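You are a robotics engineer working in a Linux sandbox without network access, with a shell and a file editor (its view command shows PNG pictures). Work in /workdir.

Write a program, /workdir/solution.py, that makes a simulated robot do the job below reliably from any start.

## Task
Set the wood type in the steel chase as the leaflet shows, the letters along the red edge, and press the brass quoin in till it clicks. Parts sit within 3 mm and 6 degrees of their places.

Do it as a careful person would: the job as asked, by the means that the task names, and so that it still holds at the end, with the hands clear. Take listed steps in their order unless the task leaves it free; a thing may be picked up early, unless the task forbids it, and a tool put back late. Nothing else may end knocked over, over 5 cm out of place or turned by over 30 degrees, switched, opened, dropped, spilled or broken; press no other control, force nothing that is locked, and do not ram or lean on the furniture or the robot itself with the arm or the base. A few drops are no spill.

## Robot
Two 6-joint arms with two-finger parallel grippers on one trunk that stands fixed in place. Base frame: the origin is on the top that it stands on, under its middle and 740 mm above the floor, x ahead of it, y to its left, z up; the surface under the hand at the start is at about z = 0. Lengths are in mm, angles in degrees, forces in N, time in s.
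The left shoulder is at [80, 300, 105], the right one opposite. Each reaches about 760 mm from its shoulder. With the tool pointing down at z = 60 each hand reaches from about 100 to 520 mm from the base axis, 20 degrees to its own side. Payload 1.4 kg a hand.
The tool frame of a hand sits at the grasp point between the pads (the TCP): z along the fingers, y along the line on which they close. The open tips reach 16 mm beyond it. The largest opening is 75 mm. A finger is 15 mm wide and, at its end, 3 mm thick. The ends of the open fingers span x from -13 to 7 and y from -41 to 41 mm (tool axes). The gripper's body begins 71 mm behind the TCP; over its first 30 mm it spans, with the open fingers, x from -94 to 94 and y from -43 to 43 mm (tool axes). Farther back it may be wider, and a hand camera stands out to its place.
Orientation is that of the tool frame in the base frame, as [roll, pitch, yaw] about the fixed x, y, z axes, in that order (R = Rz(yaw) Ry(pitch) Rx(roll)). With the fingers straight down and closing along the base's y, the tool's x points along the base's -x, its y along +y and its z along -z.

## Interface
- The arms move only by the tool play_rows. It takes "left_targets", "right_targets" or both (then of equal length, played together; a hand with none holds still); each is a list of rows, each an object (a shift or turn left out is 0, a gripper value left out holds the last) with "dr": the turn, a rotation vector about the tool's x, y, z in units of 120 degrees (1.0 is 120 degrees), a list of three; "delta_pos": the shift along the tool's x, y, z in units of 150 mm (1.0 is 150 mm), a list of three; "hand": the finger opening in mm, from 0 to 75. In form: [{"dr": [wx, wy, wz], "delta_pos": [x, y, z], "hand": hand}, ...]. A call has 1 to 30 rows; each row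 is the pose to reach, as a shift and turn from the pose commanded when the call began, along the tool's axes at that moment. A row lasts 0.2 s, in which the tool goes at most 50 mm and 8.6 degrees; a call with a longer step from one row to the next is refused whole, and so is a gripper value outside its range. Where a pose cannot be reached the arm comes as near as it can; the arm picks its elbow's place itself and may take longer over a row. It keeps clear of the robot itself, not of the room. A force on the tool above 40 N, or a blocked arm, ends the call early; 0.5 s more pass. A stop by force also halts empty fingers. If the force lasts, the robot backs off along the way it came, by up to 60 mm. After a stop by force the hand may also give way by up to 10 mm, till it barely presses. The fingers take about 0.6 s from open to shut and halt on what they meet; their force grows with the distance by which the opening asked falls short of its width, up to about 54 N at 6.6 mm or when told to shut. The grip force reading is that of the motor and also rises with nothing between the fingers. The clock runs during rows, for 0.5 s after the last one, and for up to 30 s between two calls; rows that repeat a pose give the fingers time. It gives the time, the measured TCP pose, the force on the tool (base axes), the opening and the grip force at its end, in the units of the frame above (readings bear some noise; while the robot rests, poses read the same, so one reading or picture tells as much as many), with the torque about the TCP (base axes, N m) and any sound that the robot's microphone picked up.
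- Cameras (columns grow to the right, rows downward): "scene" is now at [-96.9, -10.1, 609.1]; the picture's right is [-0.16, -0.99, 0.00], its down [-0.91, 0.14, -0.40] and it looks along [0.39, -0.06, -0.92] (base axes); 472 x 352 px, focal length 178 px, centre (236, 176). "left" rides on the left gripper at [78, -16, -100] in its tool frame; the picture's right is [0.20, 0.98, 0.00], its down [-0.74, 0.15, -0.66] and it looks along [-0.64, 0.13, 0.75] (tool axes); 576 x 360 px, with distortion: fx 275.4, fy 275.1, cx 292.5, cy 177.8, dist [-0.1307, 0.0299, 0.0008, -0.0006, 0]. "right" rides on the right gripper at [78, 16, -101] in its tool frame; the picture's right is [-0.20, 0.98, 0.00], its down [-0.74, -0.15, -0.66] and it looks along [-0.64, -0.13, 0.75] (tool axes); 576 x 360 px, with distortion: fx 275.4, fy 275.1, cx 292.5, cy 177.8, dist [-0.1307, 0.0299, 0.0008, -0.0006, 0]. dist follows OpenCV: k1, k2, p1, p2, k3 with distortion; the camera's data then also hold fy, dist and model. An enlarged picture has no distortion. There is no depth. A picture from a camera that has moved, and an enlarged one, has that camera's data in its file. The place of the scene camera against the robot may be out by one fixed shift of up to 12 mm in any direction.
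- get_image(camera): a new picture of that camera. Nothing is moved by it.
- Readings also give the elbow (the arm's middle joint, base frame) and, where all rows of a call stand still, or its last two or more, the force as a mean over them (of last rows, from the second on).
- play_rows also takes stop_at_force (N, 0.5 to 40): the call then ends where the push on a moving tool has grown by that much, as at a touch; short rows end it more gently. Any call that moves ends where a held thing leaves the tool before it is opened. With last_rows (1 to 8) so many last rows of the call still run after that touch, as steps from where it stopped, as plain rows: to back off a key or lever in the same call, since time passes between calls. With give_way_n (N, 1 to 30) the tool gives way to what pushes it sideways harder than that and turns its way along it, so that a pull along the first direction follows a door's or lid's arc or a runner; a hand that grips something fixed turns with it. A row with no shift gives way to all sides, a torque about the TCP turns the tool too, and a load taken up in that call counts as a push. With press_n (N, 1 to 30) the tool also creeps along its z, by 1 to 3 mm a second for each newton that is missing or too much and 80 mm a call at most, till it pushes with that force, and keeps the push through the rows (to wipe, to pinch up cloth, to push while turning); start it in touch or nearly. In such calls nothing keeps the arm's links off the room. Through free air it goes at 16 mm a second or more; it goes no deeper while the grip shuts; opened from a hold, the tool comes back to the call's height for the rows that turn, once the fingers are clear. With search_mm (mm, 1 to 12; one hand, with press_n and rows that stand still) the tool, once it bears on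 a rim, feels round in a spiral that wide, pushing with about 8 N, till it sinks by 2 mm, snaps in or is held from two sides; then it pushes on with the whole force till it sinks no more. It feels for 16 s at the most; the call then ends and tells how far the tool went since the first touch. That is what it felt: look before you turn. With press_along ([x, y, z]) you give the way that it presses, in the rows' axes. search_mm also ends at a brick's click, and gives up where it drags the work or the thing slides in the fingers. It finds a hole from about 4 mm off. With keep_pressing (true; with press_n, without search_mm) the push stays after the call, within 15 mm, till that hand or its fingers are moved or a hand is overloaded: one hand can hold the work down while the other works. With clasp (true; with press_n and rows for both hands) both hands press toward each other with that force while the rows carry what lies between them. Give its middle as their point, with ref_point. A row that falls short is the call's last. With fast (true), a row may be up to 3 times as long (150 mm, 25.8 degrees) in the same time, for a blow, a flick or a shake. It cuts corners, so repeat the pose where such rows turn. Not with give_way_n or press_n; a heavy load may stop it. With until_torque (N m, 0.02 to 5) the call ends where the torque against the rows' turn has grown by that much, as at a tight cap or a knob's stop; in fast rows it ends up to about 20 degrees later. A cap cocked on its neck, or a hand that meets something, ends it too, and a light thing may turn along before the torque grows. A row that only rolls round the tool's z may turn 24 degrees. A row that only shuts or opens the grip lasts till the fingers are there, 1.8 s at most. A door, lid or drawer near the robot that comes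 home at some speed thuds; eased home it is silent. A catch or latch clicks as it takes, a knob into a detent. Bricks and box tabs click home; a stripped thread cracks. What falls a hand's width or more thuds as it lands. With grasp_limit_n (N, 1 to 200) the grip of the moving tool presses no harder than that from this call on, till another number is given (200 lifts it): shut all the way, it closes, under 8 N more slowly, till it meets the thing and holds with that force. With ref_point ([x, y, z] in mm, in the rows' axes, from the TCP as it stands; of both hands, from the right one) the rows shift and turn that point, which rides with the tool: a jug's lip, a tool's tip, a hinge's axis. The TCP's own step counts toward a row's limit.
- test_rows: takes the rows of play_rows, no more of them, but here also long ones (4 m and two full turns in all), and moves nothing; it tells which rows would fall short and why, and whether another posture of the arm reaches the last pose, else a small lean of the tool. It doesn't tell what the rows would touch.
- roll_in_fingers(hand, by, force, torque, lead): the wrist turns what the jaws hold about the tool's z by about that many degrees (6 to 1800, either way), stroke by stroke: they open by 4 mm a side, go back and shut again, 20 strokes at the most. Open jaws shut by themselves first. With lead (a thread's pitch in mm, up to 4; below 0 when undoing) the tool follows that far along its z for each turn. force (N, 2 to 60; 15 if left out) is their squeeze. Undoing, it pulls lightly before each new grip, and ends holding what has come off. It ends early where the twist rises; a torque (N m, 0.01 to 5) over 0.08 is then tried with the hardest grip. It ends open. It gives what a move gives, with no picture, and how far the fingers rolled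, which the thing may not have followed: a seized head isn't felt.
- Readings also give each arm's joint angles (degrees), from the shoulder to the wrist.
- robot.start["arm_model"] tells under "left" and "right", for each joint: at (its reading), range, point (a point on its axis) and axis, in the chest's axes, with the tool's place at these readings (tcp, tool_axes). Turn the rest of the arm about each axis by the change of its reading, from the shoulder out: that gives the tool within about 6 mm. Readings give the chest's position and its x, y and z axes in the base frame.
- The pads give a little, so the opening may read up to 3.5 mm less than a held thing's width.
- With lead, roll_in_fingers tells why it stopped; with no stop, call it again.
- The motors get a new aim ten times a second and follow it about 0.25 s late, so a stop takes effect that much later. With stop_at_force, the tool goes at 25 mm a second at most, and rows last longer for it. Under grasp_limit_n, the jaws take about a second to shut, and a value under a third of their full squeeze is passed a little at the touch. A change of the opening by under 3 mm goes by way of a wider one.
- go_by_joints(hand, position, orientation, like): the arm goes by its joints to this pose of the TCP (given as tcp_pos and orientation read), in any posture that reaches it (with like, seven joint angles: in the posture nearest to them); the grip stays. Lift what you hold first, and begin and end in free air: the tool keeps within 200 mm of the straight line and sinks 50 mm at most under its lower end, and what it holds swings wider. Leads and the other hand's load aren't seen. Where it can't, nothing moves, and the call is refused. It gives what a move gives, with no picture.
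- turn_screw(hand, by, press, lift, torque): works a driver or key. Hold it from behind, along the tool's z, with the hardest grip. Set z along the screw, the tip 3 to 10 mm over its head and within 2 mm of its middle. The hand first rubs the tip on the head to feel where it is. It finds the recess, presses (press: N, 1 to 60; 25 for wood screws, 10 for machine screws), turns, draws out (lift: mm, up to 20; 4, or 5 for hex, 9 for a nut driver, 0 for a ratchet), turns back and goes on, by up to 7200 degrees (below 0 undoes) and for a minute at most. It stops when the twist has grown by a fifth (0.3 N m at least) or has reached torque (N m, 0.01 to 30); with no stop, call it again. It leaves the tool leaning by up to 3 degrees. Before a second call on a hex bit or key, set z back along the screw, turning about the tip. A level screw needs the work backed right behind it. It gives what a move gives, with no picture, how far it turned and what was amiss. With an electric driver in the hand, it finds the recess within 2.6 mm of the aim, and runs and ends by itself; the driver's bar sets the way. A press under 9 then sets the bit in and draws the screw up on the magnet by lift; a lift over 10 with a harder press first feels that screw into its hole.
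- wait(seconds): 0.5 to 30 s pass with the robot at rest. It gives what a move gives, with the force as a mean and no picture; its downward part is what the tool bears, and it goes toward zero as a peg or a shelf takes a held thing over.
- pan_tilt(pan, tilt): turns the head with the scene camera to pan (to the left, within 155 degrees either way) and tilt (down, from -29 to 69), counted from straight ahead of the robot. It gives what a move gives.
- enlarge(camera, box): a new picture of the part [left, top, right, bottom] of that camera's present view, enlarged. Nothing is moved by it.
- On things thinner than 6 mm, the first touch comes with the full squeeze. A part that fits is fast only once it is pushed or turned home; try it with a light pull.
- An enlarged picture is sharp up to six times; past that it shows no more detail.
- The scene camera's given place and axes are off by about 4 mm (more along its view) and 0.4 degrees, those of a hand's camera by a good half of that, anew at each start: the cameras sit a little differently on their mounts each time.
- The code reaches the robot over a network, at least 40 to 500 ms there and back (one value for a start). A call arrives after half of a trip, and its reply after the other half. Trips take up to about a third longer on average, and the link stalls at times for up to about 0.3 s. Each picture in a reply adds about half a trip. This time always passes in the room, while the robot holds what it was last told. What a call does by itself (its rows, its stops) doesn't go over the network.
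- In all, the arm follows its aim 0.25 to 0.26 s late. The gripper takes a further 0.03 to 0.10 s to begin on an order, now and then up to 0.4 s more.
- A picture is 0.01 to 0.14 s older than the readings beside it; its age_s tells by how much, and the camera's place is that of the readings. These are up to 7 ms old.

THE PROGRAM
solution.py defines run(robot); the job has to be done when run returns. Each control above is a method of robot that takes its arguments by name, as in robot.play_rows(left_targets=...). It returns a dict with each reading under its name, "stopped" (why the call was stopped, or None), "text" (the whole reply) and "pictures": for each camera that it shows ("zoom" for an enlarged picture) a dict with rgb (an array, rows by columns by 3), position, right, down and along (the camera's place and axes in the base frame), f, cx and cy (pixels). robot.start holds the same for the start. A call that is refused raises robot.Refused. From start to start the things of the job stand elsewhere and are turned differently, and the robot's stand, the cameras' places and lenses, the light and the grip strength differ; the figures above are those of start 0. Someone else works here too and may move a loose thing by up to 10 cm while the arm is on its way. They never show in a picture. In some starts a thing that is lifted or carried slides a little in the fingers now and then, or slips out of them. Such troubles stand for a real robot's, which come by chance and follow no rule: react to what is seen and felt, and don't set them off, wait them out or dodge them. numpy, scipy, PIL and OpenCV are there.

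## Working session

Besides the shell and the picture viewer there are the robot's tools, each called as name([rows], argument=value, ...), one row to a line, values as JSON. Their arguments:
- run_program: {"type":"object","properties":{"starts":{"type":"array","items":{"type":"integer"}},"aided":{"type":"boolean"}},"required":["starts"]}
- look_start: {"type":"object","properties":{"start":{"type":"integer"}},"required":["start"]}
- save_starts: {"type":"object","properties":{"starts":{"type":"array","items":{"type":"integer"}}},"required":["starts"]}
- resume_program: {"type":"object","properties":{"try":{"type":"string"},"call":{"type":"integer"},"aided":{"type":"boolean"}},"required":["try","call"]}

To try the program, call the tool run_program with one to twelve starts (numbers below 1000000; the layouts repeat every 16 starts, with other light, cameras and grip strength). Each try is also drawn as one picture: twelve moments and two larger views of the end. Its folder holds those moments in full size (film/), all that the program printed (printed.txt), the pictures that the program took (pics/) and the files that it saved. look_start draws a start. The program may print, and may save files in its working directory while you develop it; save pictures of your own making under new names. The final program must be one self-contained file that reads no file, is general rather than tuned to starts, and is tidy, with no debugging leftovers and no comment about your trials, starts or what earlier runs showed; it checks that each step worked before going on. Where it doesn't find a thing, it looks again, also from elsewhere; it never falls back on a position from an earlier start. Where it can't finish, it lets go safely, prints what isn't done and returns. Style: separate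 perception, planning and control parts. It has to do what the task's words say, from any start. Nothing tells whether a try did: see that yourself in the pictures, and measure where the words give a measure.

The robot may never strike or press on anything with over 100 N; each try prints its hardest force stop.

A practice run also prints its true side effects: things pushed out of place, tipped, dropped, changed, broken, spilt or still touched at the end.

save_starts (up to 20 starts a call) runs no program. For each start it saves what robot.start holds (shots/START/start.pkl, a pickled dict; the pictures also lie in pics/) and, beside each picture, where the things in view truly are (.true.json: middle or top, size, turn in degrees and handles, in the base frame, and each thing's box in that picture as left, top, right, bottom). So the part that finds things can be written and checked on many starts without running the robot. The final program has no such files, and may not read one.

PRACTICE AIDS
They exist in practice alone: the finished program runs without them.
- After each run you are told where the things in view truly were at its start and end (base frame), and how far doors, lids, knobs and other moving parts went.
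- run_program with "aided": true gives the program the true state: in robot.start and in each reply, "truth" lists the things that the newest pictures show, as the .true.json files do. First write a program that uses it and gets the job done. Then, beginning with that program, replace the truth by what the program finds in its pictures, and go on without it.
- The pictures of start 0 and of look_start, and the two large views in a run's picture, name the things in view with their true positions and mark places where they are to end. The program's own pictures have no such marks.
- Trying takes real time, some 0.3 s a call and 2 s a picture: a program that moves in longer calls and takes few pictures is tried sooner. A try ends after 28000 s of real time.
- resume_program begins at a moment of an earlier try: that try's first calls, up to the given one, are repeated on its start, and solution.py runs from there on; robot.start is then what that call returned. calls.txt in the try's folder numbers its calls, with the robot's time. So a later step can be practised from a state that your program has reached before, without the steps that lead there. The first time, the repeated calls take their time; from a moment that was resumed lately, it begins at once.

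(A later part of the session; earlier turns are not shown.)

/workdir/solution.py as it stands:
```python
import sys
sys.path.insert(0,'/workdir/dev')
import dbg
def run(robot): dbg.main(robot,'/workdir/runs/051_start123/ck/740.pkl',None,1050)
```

```bash
cd /workdir; grep -v "seed\|settle\|look \|chase 0\|fit_held\|press " $(ls -d runs/0* | tail -1)/trace.txt | cut -c1-140 | head -70
```

```text
[744] row #2
[744]    level/amiss 0.3 [-0.   1.9  0.  -0.  -0.   0. ] 0.21 [ 0.8  1.5  7.  -0.  -0.  -0.1] 
[744]    in row quoin 0.3 [-0.   1.9  0.  -0.  -0.   0. ] 
[744] step 11 quoin None 3 
[744] == move quoin [ 215. -111.   28.] right [ 341. -306.   16.] 5.9 lean 0 0 
[748] inspect quoin 0.61 [-0.1  0.2 -0.2 -0.1 -0.1  0.4] #3
[748] rival quoin 0.75 [ 0.5  3.3 -0.1  0.  -0.2  0.6] #4
[748] step 11 quoin 11.1 3 
[748] == move quoin [ 216. -108.   28.] left [341.  94.  16.] 6.9 lean 10 0 
[754] inspect quoin 0.8 [-0.4 -3.  -0.  -0.1  0.1 -0. ] #5
[754] rival quoin 0.8 [-0.4 -3.  -0.  -0.   0.1 -0. ] #6
[758] gripped 13.5 14.0 55.4 
[763] held quoin 0.62 13.5 #7
[773] row #9
[773]    level/amiss 0.11 [ 0.  -0.6 -0.   0.  -0.   0.1] 0.55 [ 0.1  3.6  4.  90.   0.   0. ] 
[773]    in row strip 0.55 [ 0.1  3.6  4.  90.   0.   0. ] 
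[773] step 10 strip None 1 
[784] behind [-0.9  2.1  5.2  0.3  1.2  0.3] [-2.6 -1.   1.9] 
[785] lever 4 [1.6 2.5 5.3 0.4 4.4 0.3] [-9.3 -1.2  6.3] 
[786] lever 18 [ 3.8  0.2 12.1  0.6  5.4  0.3] [-3.6  0.   0.5] 
[787] lever 21 [18.  -1.  20.7  0.2  1.7  0.2] [-0.6 -0.1 -1.7] 
[788] lever 24 [18.3 -1.4 22.1  0.   1.6  0.1] [-0.7  0.5 -1. ] 
[797] pushed [-0.5 -0.2 -1.6 -0.1  0.7  0.2] [-2.5 -0.8  0.2] 
[800] check strip 0.72 [-0.  -0.2  0.   0.  -0.  -0.2] #11
[800] step 10 strip 0.2 1 
[804] row #13
[804]    level/amiss 0.56 [ 0.   0.4 -0.   0.   0.  -0.2] 0.37 [ 1.9 -0.6  4.5 -0.  -4.3 -0.1] 
[804]    in row strip 0.56 [ 0.   0.4 -0.   0.   0.  -0.2] 
[804] step 11 quoin None 3 
[804] == move quoin [342.  94.  16.] left [261.  94.  16.] 7.1 lean 0 0 
[810] inspect quoin 0.76 [-0.2 -0.4  0.   0.  -0.   0.3] #14
[810] rival quoin 0.77 [-0.2 -0.3  0.   0.  -0.   0.3] #15
[815] gripped 13.2 14.0 56.3 
[820] held quoin 0.63 13.2 #16
[826] step 11 quoin None 3 
[826] == move quoin [261.  94.  16.] right set 2.6 lean 0 0.0 
[832] inspect quoin 0.77 [-0.1 -0.4  0.  -0.   0.  -0.1] #17
[832] rival quoin 0.79 [ 0.6 -0.9 -0.   0.   0.  -0.1] #18
[840] gripped 13.2 14 55.9 
[845] held quoin 0.62 13.2 #20
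[860] down [-1.3 -2.3  1.4 -0.3 -0.3  0.2] [-0.5  0.4  5.8] 
[866] check quoin 0.78 [ 0.  -1.5  6.   0.   0.  -0. ] #22
[866] step 11 quoin 1.5 0 
[872] SOUND heard: snap 
[873] step 11 quoin 0.0 1 
```

```bash
cd /workdir && cat src/head.py && cat dev/build.py && ls keep && wc -l src/*.py
```

```text
import itertools
import math
from collections import Counter
from contextlib import suppress
from dataclasses import dataclass, field, replace
from functools import cached_property, lru_cache, partial

import cv2
import numpy as np
from numpy.linalg import norm
from scipy.optimize import linprog
from scipy.spatial import cKDTree
from scipy.spatial.transform import Rotation
import glob,sys,re
def source():
    return '\n\n\n'.join(open(f).read().strip('\n') for f in ['/workdir/src/head.py']+sorted(glob.glob('/workdir/src/p*.py')))+'\n'
if __name__=='__main__':
    s=source(); open('/workdir/dev/S.py','w').write(s+'\ndef trace(*a,**k): pass\nKINDS=list(dict.fromkeys(PARTS))\n')
    if len(sys.argv)>1: open('/workdir/solution.py','w').write(re.sub(r'(?m)^ *trace\(.*\n','',s))
solution_030.py
solution_037.py
solution_041.py
solution_045.py
solution_054.py
    13 src/head.py
   100 src/p0_geometry.py
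   275 src/p1_things.py
   315 src/p2_view.py
   515 src/p3_things.py
   109 src/p4_scene.py
   115 src/p5_kinematics.py
   388 src/p6_plans.py
   241 src/p7_arm.py
   197 src/p8_eyes.py
   317 src/p9_hands.py
   234 src/pa_job.py
  2819 total
```

```bash
cd /workdir && cat > /tmp/doc.txt <<'EOF'
"""Sets the wood type in the chase as the leaflet shows and locks it up with the quoin.

The file goes from geometry and the things of the job through perception and planning to control;
run() at its end does the job.
"""
EOF
cat /tmp/doc.txt src/head.py > /tmp/h.py && cp /tmp/h.py src/head.py && python3 dev/build.py x && python3 dev/lint.py; wc -l solution.py; grep -n "trace\|open(\|pickle" solution.py; grep -n "^# " solution.py | head -40; cp solution.py keep/solution_065.py; python3 -c "import solution"; free -m
```

```text
2811 lines; over 120: 24 over 130: 4 max 139
['    if np.trace(doubt) < 2.5 ** 2 and norm((view.eye - expected)[:2]) < 3.5:']
2810 solution.py
1317:    if np.trace(doubt) < 2.5 ** 2 and norm((view.eye - expected)[:2]) < 3.5:
2305:    def _travel(self, arm, target, opening=None, may_retrace=False):
2309:            if not (may_retrace and trail):
2322:                self._travel(arm, arm.pose_at(self.parks[arm]), may_retrace=not arm.held)
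21:# ======================================================================================
22:# Geometry: poses are 4 x 4 matrices, lengths mm, angles degrees
23:# ======================================================================================
123:# ======================================================================================
124:# The things of the job
125:# ======================================================================================
126:# A thing's own frame has its origin under its middle. As it lies in the finished forme,
127:# x points to the robot's right, y to the red edge and z up.
139:# Outlines of the glyphs as seen on the blocks, in tenths of a mm
324:# The leaflet's forme, row by row from the red edge and from left to right
385:# The hand, in tool axes. A finger's cross-sections: z, how far back it reaches along x, its thickness
400:# ======================================================================================
401:# Perception: pictures, and where they were taken
402:# ======================================================================================
717:# ======================================================================================
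718:# Perception: finding things and measuring their poses
719:# ======================================================================================
1338:# ======================================================================================
1339:# Planning: the arm's kinematics
1340:# ======================================================================================
1455:# ======================================================================================
1456:# Planning: where the arms may go, and how each part gets to its place
1457:# ======================================================================================
1843:# ======================================================================================
1844:# Control: one arm
1845:# ======================================================================================
2082:# ======================================================================================
2083:# Control: taking pictures, and keeping the scene and the arms' models up to date
2084:# ======================================================================================
2270:# ======================================================================================
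2271:# Control: taking, setting, pushing and pressing parts
2272:# ======================================================================================
2580:# ======================================================================================
2581:# The job: what to do next, as judged by what is seen
2582:# ======================================================================================
               total        used        free      shared  buff/cache   available
Mem:            3984         472        3329          13         478        3512
Swap:              0           0           0
```

run_program(starts=[133,134,135,136,137,138])

```text
start 133: the program ran to its end; ended at 812 s after 652 calls; force stops 0; side effects: none; picture: runs/065_start133/film.png
truly, at the start (base frame, mm): letter y block middle [112.0, -131.0, 12.0], turned -46.0 degrees; letter k block middle [237.0, 217.0, 18.0], turned 174.0 degrees; letter o block middle [166.0, -131.0, 18.0], turned 21.0 degrees; letter o block middle [444.0, 172.0, 18.0], turned -73.0 degrees; letter p block middle [151.0, 146.0, 15.0], turned -82.0 degrees; letter s block middle [367.0, -291.0, 18.0], turned 7.0 degrees; bat block middle [291.0, -149.0, 18.0], turned -143.0 degrees; word block middle [430.0, 98.0, 18.0], turned 133.0 degrees; pumpkin block middle [197.0, -351.0, 18.0], turned -144.0 degrees; spacing strip middle [324.0, 345.0, 15.0], turned -121.0 degrees; spacing strip middle [408.0, 20.0, 15.0], turned -29.0 degrees; spring quoin middle [280.0, 99.0, 16.0], turned -172.0 degrees; type project board middle [315.0, -5.0, 3.0], turned -90.0 degrees; steel chase middle [265.0, -5.0, 12.0], turned -90.0 degrees; type leaflet middle [582.0, 1.0, 133.0], turned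 -90.0 degrees
truly, at the end (base frame, mm): letter y block middle [296.0, 44.0, 21.0], turned -90.0 degrees; letter k block middle [296.0, 22.0, 21.0], turned -90.0 degrees; letter o block middle [296.0, 1.0, 21.0], turned 90.0 degrees; letter o block middle [296.0, -19.0, 21.0], turned -90.0 degrees; letter p block middle [296.0, -39.0, 21.0], turned -90.0 degrees; letter s block middle [296.0, -57.0, 21.0], turned -90.0 degrees; bat block middle [259.0, 37.0, 21.0], turned -90.0 degrees; word block middle [259.0, -7.0, 21.0], turned -90.0 degrees; pumpkin block middle [259.0, -50.0, 21.0], turned -90.0 degrees; spacing strip middle [240.0, -5.0, 18.0], turned 90.0 degrees; spacing strip middle [278.0, -5.0, 18.0], turned -90.0 degrees; spring quoin middle [228.0, -5.0, 19.0], turned 90.0 degrees; steel chase middle [266.0, -5.0, 12.0], turned -90.0 degrees; type project board middle [315.0, -5.0, 3.0], turned -90.0 degrees
Going on after this: the place for the Y isn't free.
The forme is set, and the quoin has clicked.

start 134: the program ran to its end; ended at 809 s after 706 calls; force stops 0; side effects: none; picture: runs/065_start134/film.png
truly, at the start (base frame, mm): letter k block middle [188.0, 2.0, 18.0], turned 90.0 degrees; letter o block middle [449.0, -88.0, 18.0], turned -151.0 degrees; letter p block middle [398.0, -215.0, 18.0], turned 9.0 degrees; letter s block middle [317.0, -423.0, 18.0], turned -96.0 degrees; bat block middle [402.0, -375.0, 18.0], turned 41.0 degrees; word block middle [307.0, 306.0, 16.0], turned 44.0 degrees; pumpkin block middle [157.0, -297.0, 16.0], turned -146.0 degrees; spacing strip middle [190.0, 154.0, 15.0], turned 179.0 degrees; spacing strip middle [376.0, -276.0, 15.0], turned -172.0 degrees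; spring quoin middle [183.0, 234.0, 16.0], turned -15.0 degrees; type project board middle [315.0, -105.0, 3.0], turned -90.0 degrees; steel chase middle [265.0, -105.0, 12.0], turned -90.0 degrees; type leaflet middle [588.0, -92.0, 133.0], turned -88.0 degrees
truly, at the end (base frame, mm): letter y block middle [296.0, -56.0, 21.0], turned -90.0 degrees; letter k block middle [296.0, -78.0, 21.0], turned -90.0 degrees; letter o block middle [296.0, -120.0, 21.0], turned -90.0 degrees; letter o block middle [296.0, -99.0, 21.0], turned 90.0 degrees; letter p block middle [296.0, -139.0, 21.0], turned -90.0 degrees; letter s block middle [296.0, -157.0, 21.0], turned -90.0 degrees; bat block middle [259.0, -62.0, 21.0], turned -90.0 degrees; word block middle [259.0, -107.0, 21.0], turned -90.0 degrees; pumpkin block middle [259.0, -149.0, 21.0], turned -90.0 degrees; spacing strip middle [240.0, -105.0, 18.0], turned -90.0 degrees; spacing strip middle [278.0, -105.0, 18.0], turned -90.0 degrees; spring quoin middle [228.0, -105.0, 19.0], turned 90.0 degrees; steel chase middle [266.0, -105.0, 12.0], turned -90.0 degrees; type project board middle [315.0, -105.0, 3.0], turned -90.0 degrees; type leaflet middle [588.0, -92.0, 133.0], turned -88.0 degrees
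Going on after this: the right arm can't reach the pumpkin.
The forme is set, and the quoin has clicked.

start 135: the program ran to its end; ended at 735 s after 632 calls; force stops 0; side effects: none; picture: runs/065_start135/film.png
truly, at the start (base frame, mm): letter y block middle [169.0, 110.0, 18.0], turned 66.0 degrees; letter k block middle [385.0, 124.0, 18.0], turned 120.0 degrees; letter o block middle [402.0, 338.0, 18.0], turned 105.0 degrees; letter o block middle [327.0, 536.0, 18.0], turned -43.0 degrees; letter p block middle [359.0, 600.0, 17.0], turned -20.0 degrees; letter s block middle [68.0, -162.0, 12.0], turned -99.0 degrees; bat block middle [436.0, 63.0, 18.0], turned 137.0 degrees; word block middle [343.0, 361.0, 18.0], turned -64.0 degrees; pumpkin block middle [214.0, 92.0, 18.0], turned -90.0 degrees; spacing strip middle [444.0, 445.0, 15.0], turned -115.0 degrees; spacing strip middle [226.0, -169.0, 15.0], turned 31.0 degrees; spring quoin middle [379.0, 229.0, 16.0], turned 122.0 degrees; type project board middle [315.0, 195.0, 3.0], turned -90.0 degrees; type leaflet middle [591.0, 261.0, 133.0], turned -90.0 degrees; steel chase middle [265.0, 195.0, 12.0], turned -90.0 degrees
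truly, at the end (base frame, mm): letter y block middle [296.0, 244.0, 21.0], turned -90.0 degrees; letter k block middle [296.0, 222.0, 21.0], turned -90.0 degrees; letter o block middle [296.0, 201.0, 21.0], turned 90.0 degrees; letter o block middle [296.0, 181.0, 21.0], turned -90.0 degrees; letter p block middle [296.0, 162.0, 21.0], turned -90.0 degrees; letter s block middle [296.0, 144.0, 21.0], turned -90.0 degrees; bat block middle [259.0, 238.0, 21.0], turned -90.0 degrees; word block middle [259.0, 193.0, 21.0], turned -90.0 degrees; pumpkin block middle [259.0, 151.0, 21.0], turned -90.0 degrees; spacing strip middle [278.0, 195.0, 18.0], turned 90.0 degrees; spacing strip middle [240.0, 196.0, 18.0], turned -90.0 degrees; spring quoin middle [228.0, 195.0, 19.0], turned 90.0 degrees; steel chase middle [266.0, 195.0, 12.0], turned -90.0 degrees; type project board middle [315.0, 195.0, 3.0], turned -90.0 degrees; type leaflet middle [591.0, 261.0, 133.0], turned -90.0 degrees
Going on after this: the left arm can't reach the S.
The forme is set, and the quoin has clicked.

start 136: the program ran to its end; ended at 762 s after 737 calls; force stops 0; side effects: none; picture: runs/065_start136/film.png
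truly, at the start (base frame, mm): letter y block middle [283.0, 72.0, 18.0], turned -97.0 degrees; letter k block middle [191.0, 547.0, 18.0], turned -105.0 degrees; letter o block middle [440.0, 0.0, 18.0], turned 151.0 degrees; letter o block middle [177.0, 219.0, 18.0], turned 81.0 degrees; letter p block middle [377.0, 445.0, 18.0], turned -169.0 degrees; letter s block middle [158.0, 318.0, 16.0], turned 107.0 degrees; bat block middle [146.0, 43.0, 15.0], turned 171.0 degrees; word block middle [373.0, 506.0, 18.0], turned 85.0 degrees; pumpkin block middle [454.0, 56.0, 18.0], turned -145.0 degrees; spacing strip middle [441.0, 424.0, 15.0], turned -103.0 degrees; spacing strip middle [295.0, -136.0, 15.0], turned -19.0 degrees; spring quoin middle [373.0, 242.0, 16.0], turned -76.0 degrees; type project board middle [315.0, 195.0, 3.0], turned -90.0 degrees; type leaflet middle [592.0, 271.0, 133.0], turned -91.0 degrees; steel chase middle [265.0, 195.0, 12.0], turned -90.0 degrees
truly, at the end (base frame, mm): letter y block middle [296.0, 244.0, 21.0], turned -90.0 degrees; letter k block middle [296.0, 222.0, 21.0], turned -90.0 degrees; letter o block middle [296.0, 181.0, 21.0], turned 90.0 degrees; letter o block middle [296.0, 201.0, 21.0], turned 90.0 degrees; letter p block middle [296.0, 162.0, 21.0], turned -90.0 degrees; letter s block middle [296.0, 144.0, 21.0], turned -90.0 degrees; bat block middle [259.0, 238.0, 21.0], turned -90.0 degrees; word block middle [259.0, 193.0, 21.0], turned -90.0 degrees; pumpkin block middle [259.0, 151.0, 21.0], turned -90.0 degrees; spacing strip middle [240.0, 195.0, 18.0], turned 90.0 degrees; spacing strip middle [278.0, 195.0, 18.0], turned -90.0 degrees; spring quoin middle [228.0, 195.0, 19.0], turned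 -90.0 degrees; steel chase middle [265.0, 195.0, 12.0], turned -90.0 degrees; type project board middle [315.0, 195.0, 3.0], turned -90.0 degrees; type leaflet middle [592.0, 271.0, 133.0], turned -91.0 degrees
The forme is set, and the quoin has clicked.

start 137: the program ran to its end; ended at 1122 s after 939 calls; force stops 0; side effects: none; picture: runs/065_start137/film.png
truly, at the start (base frame, mm): letter k block middle [386.0, 108.0, 18.0], turned 18.0 degrees; letter o block middle [228.0, -309.0, 18.0], turned -12.0 degrees; letter o block middle [232.0, 210.0, 18.0], turned 151.0 degrees; letter p block middle [321.0, 319.0, 18.0], turned -96.0 degrees; letter s block middle [143.0, -231.0, 9.0], turned -142.0 degrees; bat block middle [393.0, -335.0, 18.0], turned -171.0 degrees; word block middle [217.0, 355.0, 16.0], turned 34.0 degrees; pumpkin block middle [416.0, -163.0, 18.0], turned 106.0 degrees; spacing strip middle [314.0, 208.0, 15.0], turned -36.0 degrees; spacing strip middle [269.0, -216.0, 15.0], turned -154.0 degrees; spring quoin middle [134.0, 203.0, 14.0], turned -3.0 degrees; type project board middle [315.0, -55.0, 3.0], turned -90.0 degrees; steel chase middle [265.0, -55.0, 12.0], turned -90.0 degrees; type leaflet middle [590.0, -54.0, 133.0], turned -92.0 degrees
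truly, at the end (base frame, mm): letter y block middle [296.0, -6.0, 21.0], turned -90.0 degrees; letter k block middle [296.0, -28.0, 21.0], turned -90.0 degrees; letter o block middle [296.0, -69.0, 21.0], turned 90.0 degrees; letter o block middle [296.0, -49.0, 21.0], turned 90.0 degrees; letter p block middle [296.0, -88.0, 21.0], turned -90.0 degrees; letter s block middle [296.0, -106.0, 21.0], turned -90.0 degrees; bat block middle [259.0, -12.0, 21.0], turned -90.0 degrees; word block middle [259.0, -57.0, 21.0], turned -90.0 degrees; pumpkin block middle [259.0, -99.0, 21.0], turned -90.0 degrees; spacing strip middle [239.0, -54.0, 18.0], turned -90.0 degrees; spacing strip middle [278.0, -54.0, 18.0], turned -90.0 degrees; spring quoin middle [228.0, -55.0, 19.0], turned -90.0 degrees; steel chase middle [265.0, -55.0, 12.0], turned -90.0 degrees; type project board middle [315.0, -55.0, 3.0], turned -90.0 degrees
Going on after this: the bat slipped out of the right hand.
Going on after this: the quoin slipped out of the left hand.
Going on after this: the left arm was stopped: stopped in row 1 (left hand): the held thing left the tool; the commanded pose is now the measured one.
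The forme is set, and the quoin has clicked.

start 138: the program ran to its end; ended at 883 s after 895 calls; force stops 0; side effects: none; picture: runs/065_start138/film.png
truly, at the start (base frame, mm): letter y block middle [239.0, -510.0, 18.0], turned 130.0 degrees; letter k block middle [95.0, -14.0, 12.0], turned 25.0 degrees; letter o block middle [328.0, -541.0, 18.0], turned 13.0 degrees; letter o block middle [172.0, 95.0, 18.0], turned -121.0 degrees; letter p block middle [276.0, 72.0, 18.0], turned -106.0 degrees; letter s block middle [446.0, -419.0, 18.0], turned -170.0 degrees; bat block middle [241.0, -578.0, 18.0], turned -38.0 degrees; word block middle [430.0, -128.0, 18.0], turned -104.0 degrees; spacing strip middle [428.0, 73.0, 15.0], turned 134.0 degrees; spacing strip middle [405.0, -226.0, 15.0], turned 179.0 degrees; spring quoin middle [296.0, 150.0, 16.0], turned 167.0 degrees; type project board middle [315.0, -205.0, 3.0], turned -90.0 degrees; steel chase middle [265.0, -205.0, 12.0], turned -90.0 degrees; type leaflet middle [590.0, -216.0, 133.0], turned -92.0 degrees
truly, at the end (base frame, mm): letter y block middle [297.0, -156.0, 21.0], turned -90.0 degrees; letter k block middle [297.0, -179.0, 21.0], turned -90.0 degrees; letter o block middle [297.0, -199.0, 21.0], turned 90.0 degrees; letter o block middle [297.0, -220.0, 21.0], turned -90.0 degrees; letter p block middle [297.0, -239.0, 21.0], turned -90.0 degrees; letter s block middle [297.0, -257.0, 21.0], turned -90.0 degrees; bat block middle [260.0, -162.0, 21.0], turned -90.0 degrees; word block middle [260.0, -208.0, 21.0], turned -90.0 degrees; pumpkin block middle [260.0, -250.0, 21.0], turned -90.0 degrees; spacing strip middle [240.0, -205.0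, 18.0], turned -90.0 degrees; spacing strip middle [279.0, -205.0, 18.0], turned -90.0 degrees; spring quoin middle [229.0, -205.0, 19.0], turned -90.0 degrees; steel chase middle [266.0, -205.0, 12.0], turned -90.0 degrees; type project board middle [315.0, -205.0, 3.0], turned -90.0 degrees; type leaflet middle [590.0, -216.0, 133.0], turned -92.0 degrees
The forme is set, and the quoin has clicked.
```

View /workdir/runs/065_start137/film.png

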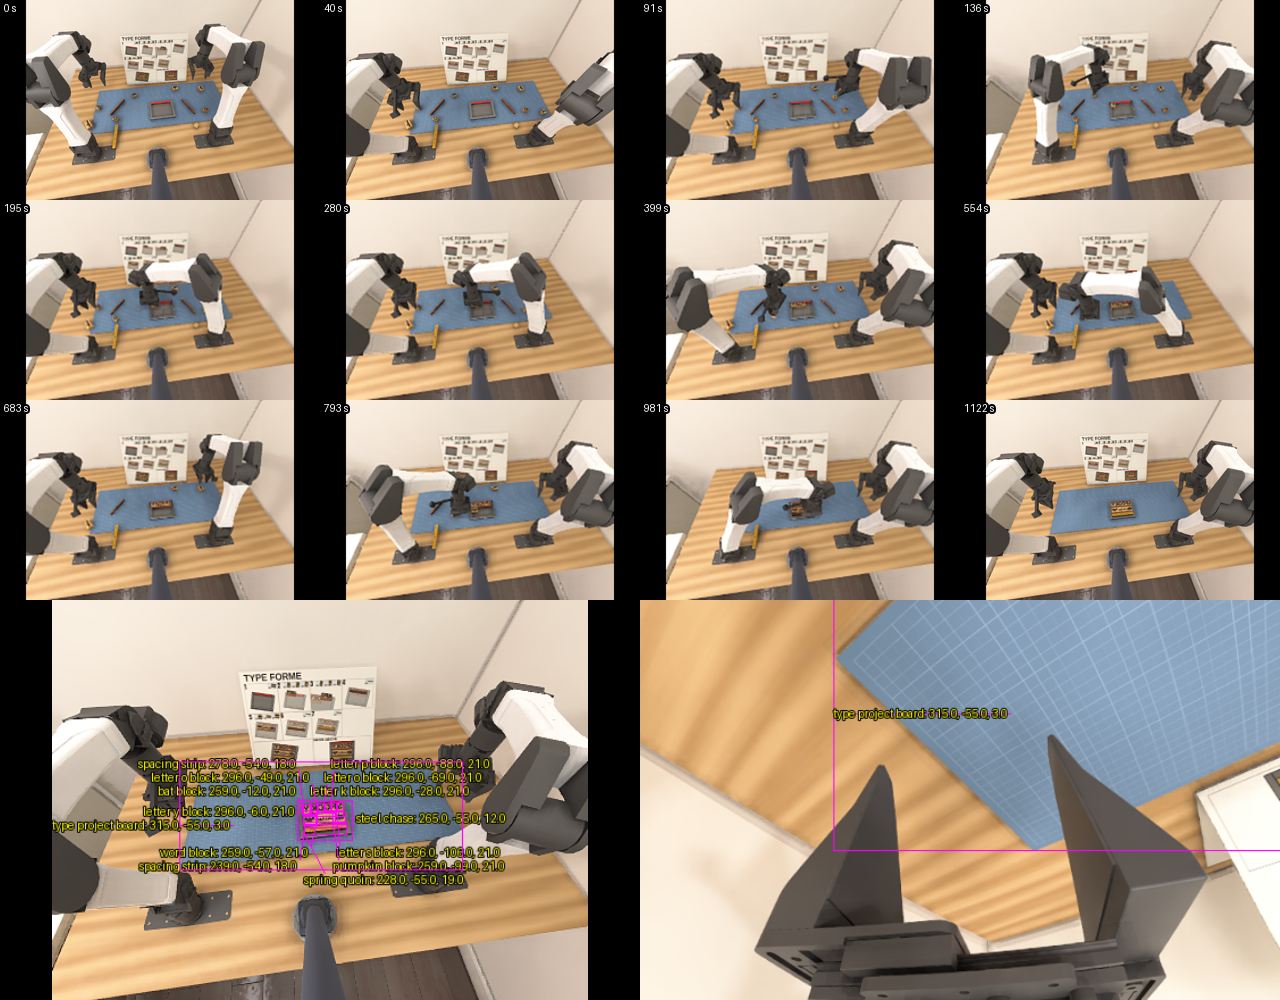

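```bash
cd /workdir
for s in 133 134 135 136 137 138; do echo == $s; cat runs/065_start$s/printed.txt | tail -8; grep -c "snap" runs/065_start$s/calls.txt; done; tail -5 runs/065_start137/calls.txt | cut -c1-300
```

```text
== 133
Going on after this: the place for the Y isn't free.
The forme is set, and the quoin has clicked.
0
== 134
Going on after this: the right arm can't reach the pumpkin.
The forme is set, and the quoin has clicked.
0
== 135
Going on after this: the left arm can't reach the S.
The forme is set, and the quoin has clicked.
0
== 136
The forme is set, and the quoin has clicked.
0
== 137
Going on after this: the bat slipped out of the right hand.
Going on after this: the quoin slipped out of the left hand.
Going on after this: the left arm was stopped: stopped in row 1 (left hand): the held thing left the tool; the commanded pose is now the measured one.
The forme is set, and the quoin has clicked.
0
== 138
The forme is set, and the quoin has clicked.
0
935 1113.7 s play_rows
936 1115.1 s play_rows
937 1117.8 s play_rows
938 1118.0 s test_rows
939 1122.3 s play_rows
```

run_program(starts=[139,140,141,142,143,144])

```text
start 139: the program ran to its end; ended at 789 s after 666 calls; force stops 0; side effects: none; picture: runs/066_start139/film.png
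truly, at the start (base frame, mm): letter y block middle [436.0, -162.0, 18.0], turned -166.0 degrees; letter k block middle [178.0, 23.0, 18.0], turned -37.0 degrees; letter o block middle [450.0, -58.0, 18.0], turned 107.0 degrees; letter o block middle [169.0, -167.0, 18.0], turned 145.0 degrees; letter p block middle [386.0, 128.0, 18.0], turned 155.0 degrees; bat block middle [95.0, -157.0, 12.0], turned 150.0 degrees; word block middle [324.0, 62.0, 18.0], turned 102.0 degrees; pumpkin block middle [312.0, -461.0, 18.0], turned 173.0 degrees; spacing strip middle [336.0, 237.0, 15.0], turned 76.0 degrees; spacing strip middle [357.0, -259.0, 15.0], turned -5.0 degrees; spring quoin middle [169.0, 243.0, 16.0], turned -142.0 degrees; type project board middle [315.0, -105.0, 3.0], turned -90.0 degrees; steel chase middle [265.0, -105.0, 12.0], turned -90.0 degrees; type leaflet middle [592.0, -116.0, 133.0], turned -90.0 degrees
truly, at the end (base frame, mm): letter y block middle [296.0, -56.0, 21.0], turned -90.0 degrees; letter k block middle [296.0, -78.0, 21.0], turned -90.0 degrees; letter o block middle [296.0, -119.0, 21.0], turned 90.0 degrees; letter o block middle [296.0, -99.0, 21.0], turned -90.0 degrees; letter p block middle [296.0, -139.0, 21.0], turned -90.0 degrees; letter s block middle [296.0, -157.0, 21.0], turned -90.0 degrees; bat block middle [259.0, -62.0, 21.0], turned -90.0 degrees; word block middle [259.0, -107.0, 21.0], turned -90.0 degrees; pumpkin block middle [259.0, -149.0, 21.0], turned -90.0 degrees; spacing strip middle [240.0, -105.0, 18.0], turned -90.0 degrees; spacing strip middle [278.0, -105.0, 18.0], turned 90.0 degrees; spring quoin middle [228.0, -105.0, 19.0], turned 90.0 degrees; steel chase middle [265.0, -105.0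, 12.0], turned -90.0 degrees; type project board middle [315.0, -105.0, 3.0], turned -90.0 degrees; type leaflet middle [592.0, -116.0, 133.0], turned -90.0 degrees
Going on after this: the left arm can't reach the bat.
Going on after this: the left arm can't reach the bat.
The forme is set, and the quoin has clicked.

start 140: the program ran to its end; ended at 935 s after 780 calls; force stops 0; side effects: none; picture: runs/066_start140/film.png
truly, at the start (base frame, mm): letter y block middle [168.0, -460.0, 18.0], turned -31.0 degrees; letter k block middle [454.0, -112.0, 18.0], turned 20.0 degrees; letter o block middle [445.0, 24.0, 18.0], turned 118.0 degrees; letter o block middle [319.0, 83.0, 18.0], turned 143.0 degrees; letter p block middle [267.0, 133.0, 18.0], turned -137.0 degrees; letter s block middle [302.0, 17.0, 18.0], turned -146.0 degrees; bat block middle [118.0, -126.0, 12.0], turned 119.0 degrees; word block middle [178.0, 124.0, 18.0], turned -62.0 degrees; pumpkin block middle [405.0, -156.0, 18.0], turned 31.0 degrees; spacing strip middle [236.0, 283.0, 15.0], turned 153.0 degrees; spacing strip middle [297.0, -405.0, 15.0], turned -127.0 degrees; spring quoin middle [387.0, 106.0, 16.0], turned 83.0 degrees; type project board middle [315.0, -105.0, 3.0], turned -90.0 degrees; steel chase middle [265.0, -105.0, 12.0], turned -90.0 degrees; type leaflet middle [596.0, -95.0, 133.0], turned -90.0 degrees
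truly, at the end (base frame, mm): letter y block middle [296.0, -56.0, 21.0], turned -90.0 degrees; letter k block middle [296.0, -78.0, 21.0], turned -90.0 degrees; letter o block middle [296.0, -119.0, 21.0], turned -90.0 degrees; letter o block middle [296.0, -99.0, 21.0], turned -90.0 degrees; letter p block middle [296.0, -138.0, 21.0], turned -90.0 degrees; letter s block middle [296.0, -157.0, 21.0], turned -90.0 degrees; bat block middle [259.0, -62.0, 21.0], turned -90.0 degrees; word block middle [259.0, -107.0, 21.0], turned -90.0 degrees; pumpkin block middle [259.0, -150.0, 21.0], turned -90.0 degrees; spacing strip middle [240.0, -104.0, 18.0], turned 90.0 degrees; spacing strip middle [278.0, -105.0, 18.0], turned -90.0 degrees; spring quoin middle [228.0, -105.0, 19.0], turned -90.0 degrees; steel chase middle [265.0, -105.0, 12.0], turned -90.0 degrees; type project board middle [315.0, -105.0, 3.0], turned -90.0 degrees
The forme is set, and the quoin has clicked.

start 141: the program ran to its end; ended at 823 s after 626 calls; force stops 0; side effects: none; picture: runs/066_start141/film.png
truly, at the start (base frame, mm): letter y block middle [125.0, 36.0, 12.0], turned 179.0 degrees; letter k block middle [219.0, 166.0, 18.0], turned 106.0 degrees; letter o block middle [210.0, -276.0, 18.0], turned -107.0 degrees; letter o block middle [372.0, 230.0, 18.0], turned 150.0 degrees; letter p block middle [363.0, 44.0, 18.0], turned 170.0 degrees; letter s block middle [436.0, -154.0, 18.0], turned -147.0 degrees; bat block middle [434.0, 20.0, 18.0], turned -110.0 degrees; word block middle [436.0, 90.0, 18.0], turned 44.0 degrees; pumpkin block middle [39.0, -136.0, 12.0], turned -156.0 degrees; spacing strip middle [31.0, 152.0, 9.0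], turned 94.0 degrees; spacing strip middle [313.0, -311.0, 15.0], turned -48.0 degrees; spring quoin middle [284.0, 277.0, 16.0], turned 100.0 degrees; type project board middle [315.0, -5.0, 3.0], turned -90.0 degrees; steel chase middle [265.0, -5.0, 12.0], turned -90.0 degrees; type leaflet middle [592.0, 1.0, 133.0], turned -89.0 degrees
truly, at the end (base frame, mm): letter y block middle [296.0, 44.0, 21.0], turned -90.0 degrees; letter k block middle [296.0, 22.0, 21.0], turned -90.0 degrees; letter o block middle [296.0, -19.0, 21.0], turned -90.0 degrees; letter o block middle [296.0, 1.0, 21.0], turned 90.0 degrees; letter p block middle [296.0, -39.0, 21.0], turned -90.0 degrees; letter s block middle [296.0, -57.0, 21.0], turned -90.0 degrees; bat block middle [259.0, 38.0, 21.0], turned -90.0 degrees; word block middle [259.0, -7.0, 21.0], turned -90.0 degrees; pumpkin block middle [259.0, -49.0, 21.0], turned -90.0 degrees; spacing strip middle [278.0, -5.0, 18.0], turned 90.0 degrees; spacing strip middle [240.0, -5.0, 18.0], turned 90.0 degrees; spring quoin middle [228.0, -5.0, 19.0], turned 90.0 degrees; steel chase middle [265.0, -5.0, 12.0], turned -90.0 degrees; type project board middle [315.0, -5.0, 3.0], turned -90.0 degrees
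The forme is set, and the quoin has clicked.

start 142: the program ran to its end; ended at 901 s after 615 calls; force stops 0; side effects: none; picture: runs/066_start142/film.png
truly, at the start (base frame, mm): letter y block middle [207.0, -341.0, 18.0], turned 55.0 degrees; letter k block middle [152.0, -207.0, 15.0], turned -149.0 degrees; letter o block middle [452.0, -186.0, 18.0], turned -5.0 degrees; letter o block middle [172.0, -10.0, 18.0], turned -47.0 degrees; letter p block middle [411.0, -183.0, 18.0], turned -35.0 degrees; letter s block middle [274.0, -558.0, 18.0], turned 151.0 degrees; bat block middle [342.0, -517.0, 18.0], turned 70.0 degrees; word block middle [177.0, 68.0, 18.0], turned -79.0 degrees; pumpkin block middle [202.0, -547.0, 18.0], turned 147.0 degrees; spacing strip middle [347.0, 66.0, 15.0], turned 135.0 degrees; spacing strip middle [370.0, -195.0, 15.0], turned -93.0 degrees; spring quoin middle [298.0, 217.0, 14.0], turned -72.0 degrees; type project board middle [315.0, -205.0, 3.0], turned -90.0 degrees; steel chase middle [265.0, -205.0, 12.0], turned -90.0 degrees; type leaflet middle [587.0, -209.0, 133.0], turned -89.0 degrees
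truly, at the end (base frame, mm): letter y block middle [296.0, -156.0, 21.0], turned -90.0 degrees; letter k block middle [296.0, -178.0, 21.0], turned -90.0 degrees; letter o block middle [296.0, -199.0, 21.0], turned 90.0 degrees; letter o block middle [296.0, -219.0, 21.0], turned -90.0 degrees; letter p block middle [296.0, -238.0, 21.0], turned -90.0 degrees; letter s block middle [296.0, -257.0, 21.0], turned -90.0 degrees; bat block middle [259.0, -162.0, 21.0], turned -90.0 degrees; word block middle [259.0, -207.0, 21.0], turned -90.0 degrees; pumpkin block middle [259.0, -249.0, 21.0], turned -90.0 degrees; spacing strip middle [240.0, -205.0, 18.0], turned -90.0 degrees; spacing strip middle [278.0, -205.0, 18.0], turned -90.0 degrees; spring quoin middle [228.0, -205.0, 19.0], turned 90.0 degrees; steel chase middle [265.0, -205.0, 12.0], turned -90.0 degrees; type project board middle [315.0, -205.0, 3.0], turned -90.0 degrees; type leaflet middle [587.0, -209.0, 133.0], turned -89.0 degrees
The forme is set, and the quoin has clicked.

start 143: the program ran to its end; ended at 1259 s after 985 calls; force stops 0; side effects: none; picture: runs/066_start143/film.png
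truly, at the start (base frame, mm): letter y block middle [293.0, -303.0, 18.0], turned 64.0 degrees; letter k block middle [160.0, 166.0, 17.0], turned -41.0 degrees; letter o block middle [267.0, 106.0, 18.0], turned 4.0 degrees; letter o block middle [422.0, 91.0, 18.0], turned 81.0 degrees; letter p block middle [256.0, 380.0, 18.0], turned 132.0 degrees; letter s block middle [419.0, 33.0, 18.0], turned -45.0 degrees; bat block middle [131.0, 12.0, 12.0], turned -128.0 degrees; word block middle [169.0, 285.0, 18.0], turned 174.0 degrees; pumpkin block middle [125.0, -143.0, 12.0], turned -144.0 degrees; spacing strip middle [329.0, 267.0, 15.0], turned 98.0 degrees; spacing strip middle [256.0, -167.0, 15.0], turned 71.0 degrees; spring quoin middle [400.0, 228.0, 16.0], turned -87.0 degrees; type project board middle [315.0, -5.0, 3.0], turned -90.0 degrees; type leaflet middle [592.0, 20.0, 133.0], turned -89.0 degrees; steel chase middle [265.0, -5.0, 12.0], turned -90.0 degrees
truly, at the end (base frame, mm): letter y block middle [296.0, 44.0, 21.0], turned -90.0 degrees; letter k block middle [296.0, 22.0, 21.0], turned -90.0 degrees; letter o block middle [296.0, 1.0, 21.0], turned -90.0 degrees; letter o block middle [296.0, -19.0, 21.0], turned 90.0 degrees; letter p block middle [296.0, -38.0, 21.0], turned -90.0 degrees; letter s block middle [296.0, -56.0, 21.0], turned -90.0 degrees; bat block middle [257.0, 38.0, 21.0], turned -90.0 degrees; word block middle [258.0, -7.0, 21.0], turned -90.0 degrees; pumpkin block middle [258.0, -49.0, 21.0], turned -90.0 degrees; spacing strip middle [238.0, -5.0, 18.0], turned 90.0 degrees; spacing strip middle [278.0, -5.0, 18.0], turned 90.0 degrees; spring quoin middle [367.0, 177.0, 16.0], turned -121.0 degrees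; steel chase middle [265.0, -5.0, 12.0], turned -90.0 degrees; type project board middle [315.0, -5.0, 3.0], turned -90.0 degrees
Going on after this: the Y slipped out of the right hand.
Going on after this: the word slipped out of the left hand.
Going on after this: the strip has shifted in the fingers.
Going on after this: the quoin has shifted in the fingers.
Going on after this: the quoin has shifted in the fingers.
Going on after this: the quoin has shifted in the fingers.
Going on after this: the quoin has shifted in the fingers.
Going on after this: the quoin has shifted in the fingers.
Going on after this: the quoin has shifted in the fingers.
The strip and its row couldn't be made sure of.
Going on after this: the quoin has shifted in the fingers.
Not done. Not set: quoin

start 144: the program ran to its end; ended at 837 s after 716 calls; force stops 0; side effects: none; picture: runs/066_start144/film.png
truly, at the start (base frame, mm): letter y block middle [425.0, -210.0, 18.0], turned 26.0 degrees; letter k block middle [179.0, 131.0, 18.0], turned 104.0 degrees; letter o block middle [151.0, -305.0, 12.0], turned 167.0 degrees; letter o block middle [112.0, -38.0, 12.0], turned -54.0 degrees; letter p block middle [158.0, -235.0, 16.0], turned 141.0 degrees; letter s block middle [429.0, -263.0, 18.0], turned -133.0 degrees; bat block middle [281.0, -292.0, 18.0], turned -113.0 degrees; word block middle [309.0, 249.0, 18.0], turned 72.0 degrees; pumpkin block middle [221.0, -211.0, 18.0], turned -4.0 degrees; spacing strip middle [420.0, 65.0, 15.0], turned 176.0 degrees; spacing strip middle [340.0, -438.0, 15.0], turned 130.0 degrees; spring quoin middle [168.0, 65.0, 16.0], turned 33.0 degrees; type project board middle [315.0, -105.0, 3.0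], turned -90.0 degrees; steel chase middle [265.0, -105.0, 12.0], turned -90.0 degrees; type leaflet middle [590.0, -105.0, 133.0], turned -90.0 degrees
truly, at the end (base frame, mm): letter y block middle [296.0, -56.0, 21.0], turned -90.0 degrees; letter k block middle [296.0, -78.0, 21.0], turned -90.0 degrees; letter o block middle [296.0, -119.0, 21.0], turned -90.0 degrees; letter o block middle [296.0, -99.0, 21.0], turned -90.0 degrees; letter p block middle [296.0, -138.0, 21.0], turned -90.0 degrees; letter s block middle [296.0, -157.0, 21.0], turned -90.0 degrees; bat block middle [259.0, -62.0, 21.0], turned -90.0 degrees; word block middle [259.0, -107.0, 21.0], turned -90.0 degrees; pumpkin block middle [259.0, -149.0, 21.0], turned -90.0 degrees; spacing strip middle [278.0, -105.0, 18.0], turned 90.0 degrees; spacing strip middle [239.0, -106.0, 18.0], turned -90.0 degrees; spring quoin middle [228.0, -105.0, 19.0], turned 90.0 degrees; steel chase middle [265.0, -105.0, 12.0], turned -90.0 degrees; type project board middle [315.0, -105.0, 3.0], turned -90.0 degrees; type leaflet middle [590.0, -105.0, 133.0], turned -90.0 degrees
The forme is set, and the quoin has clicked.
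```

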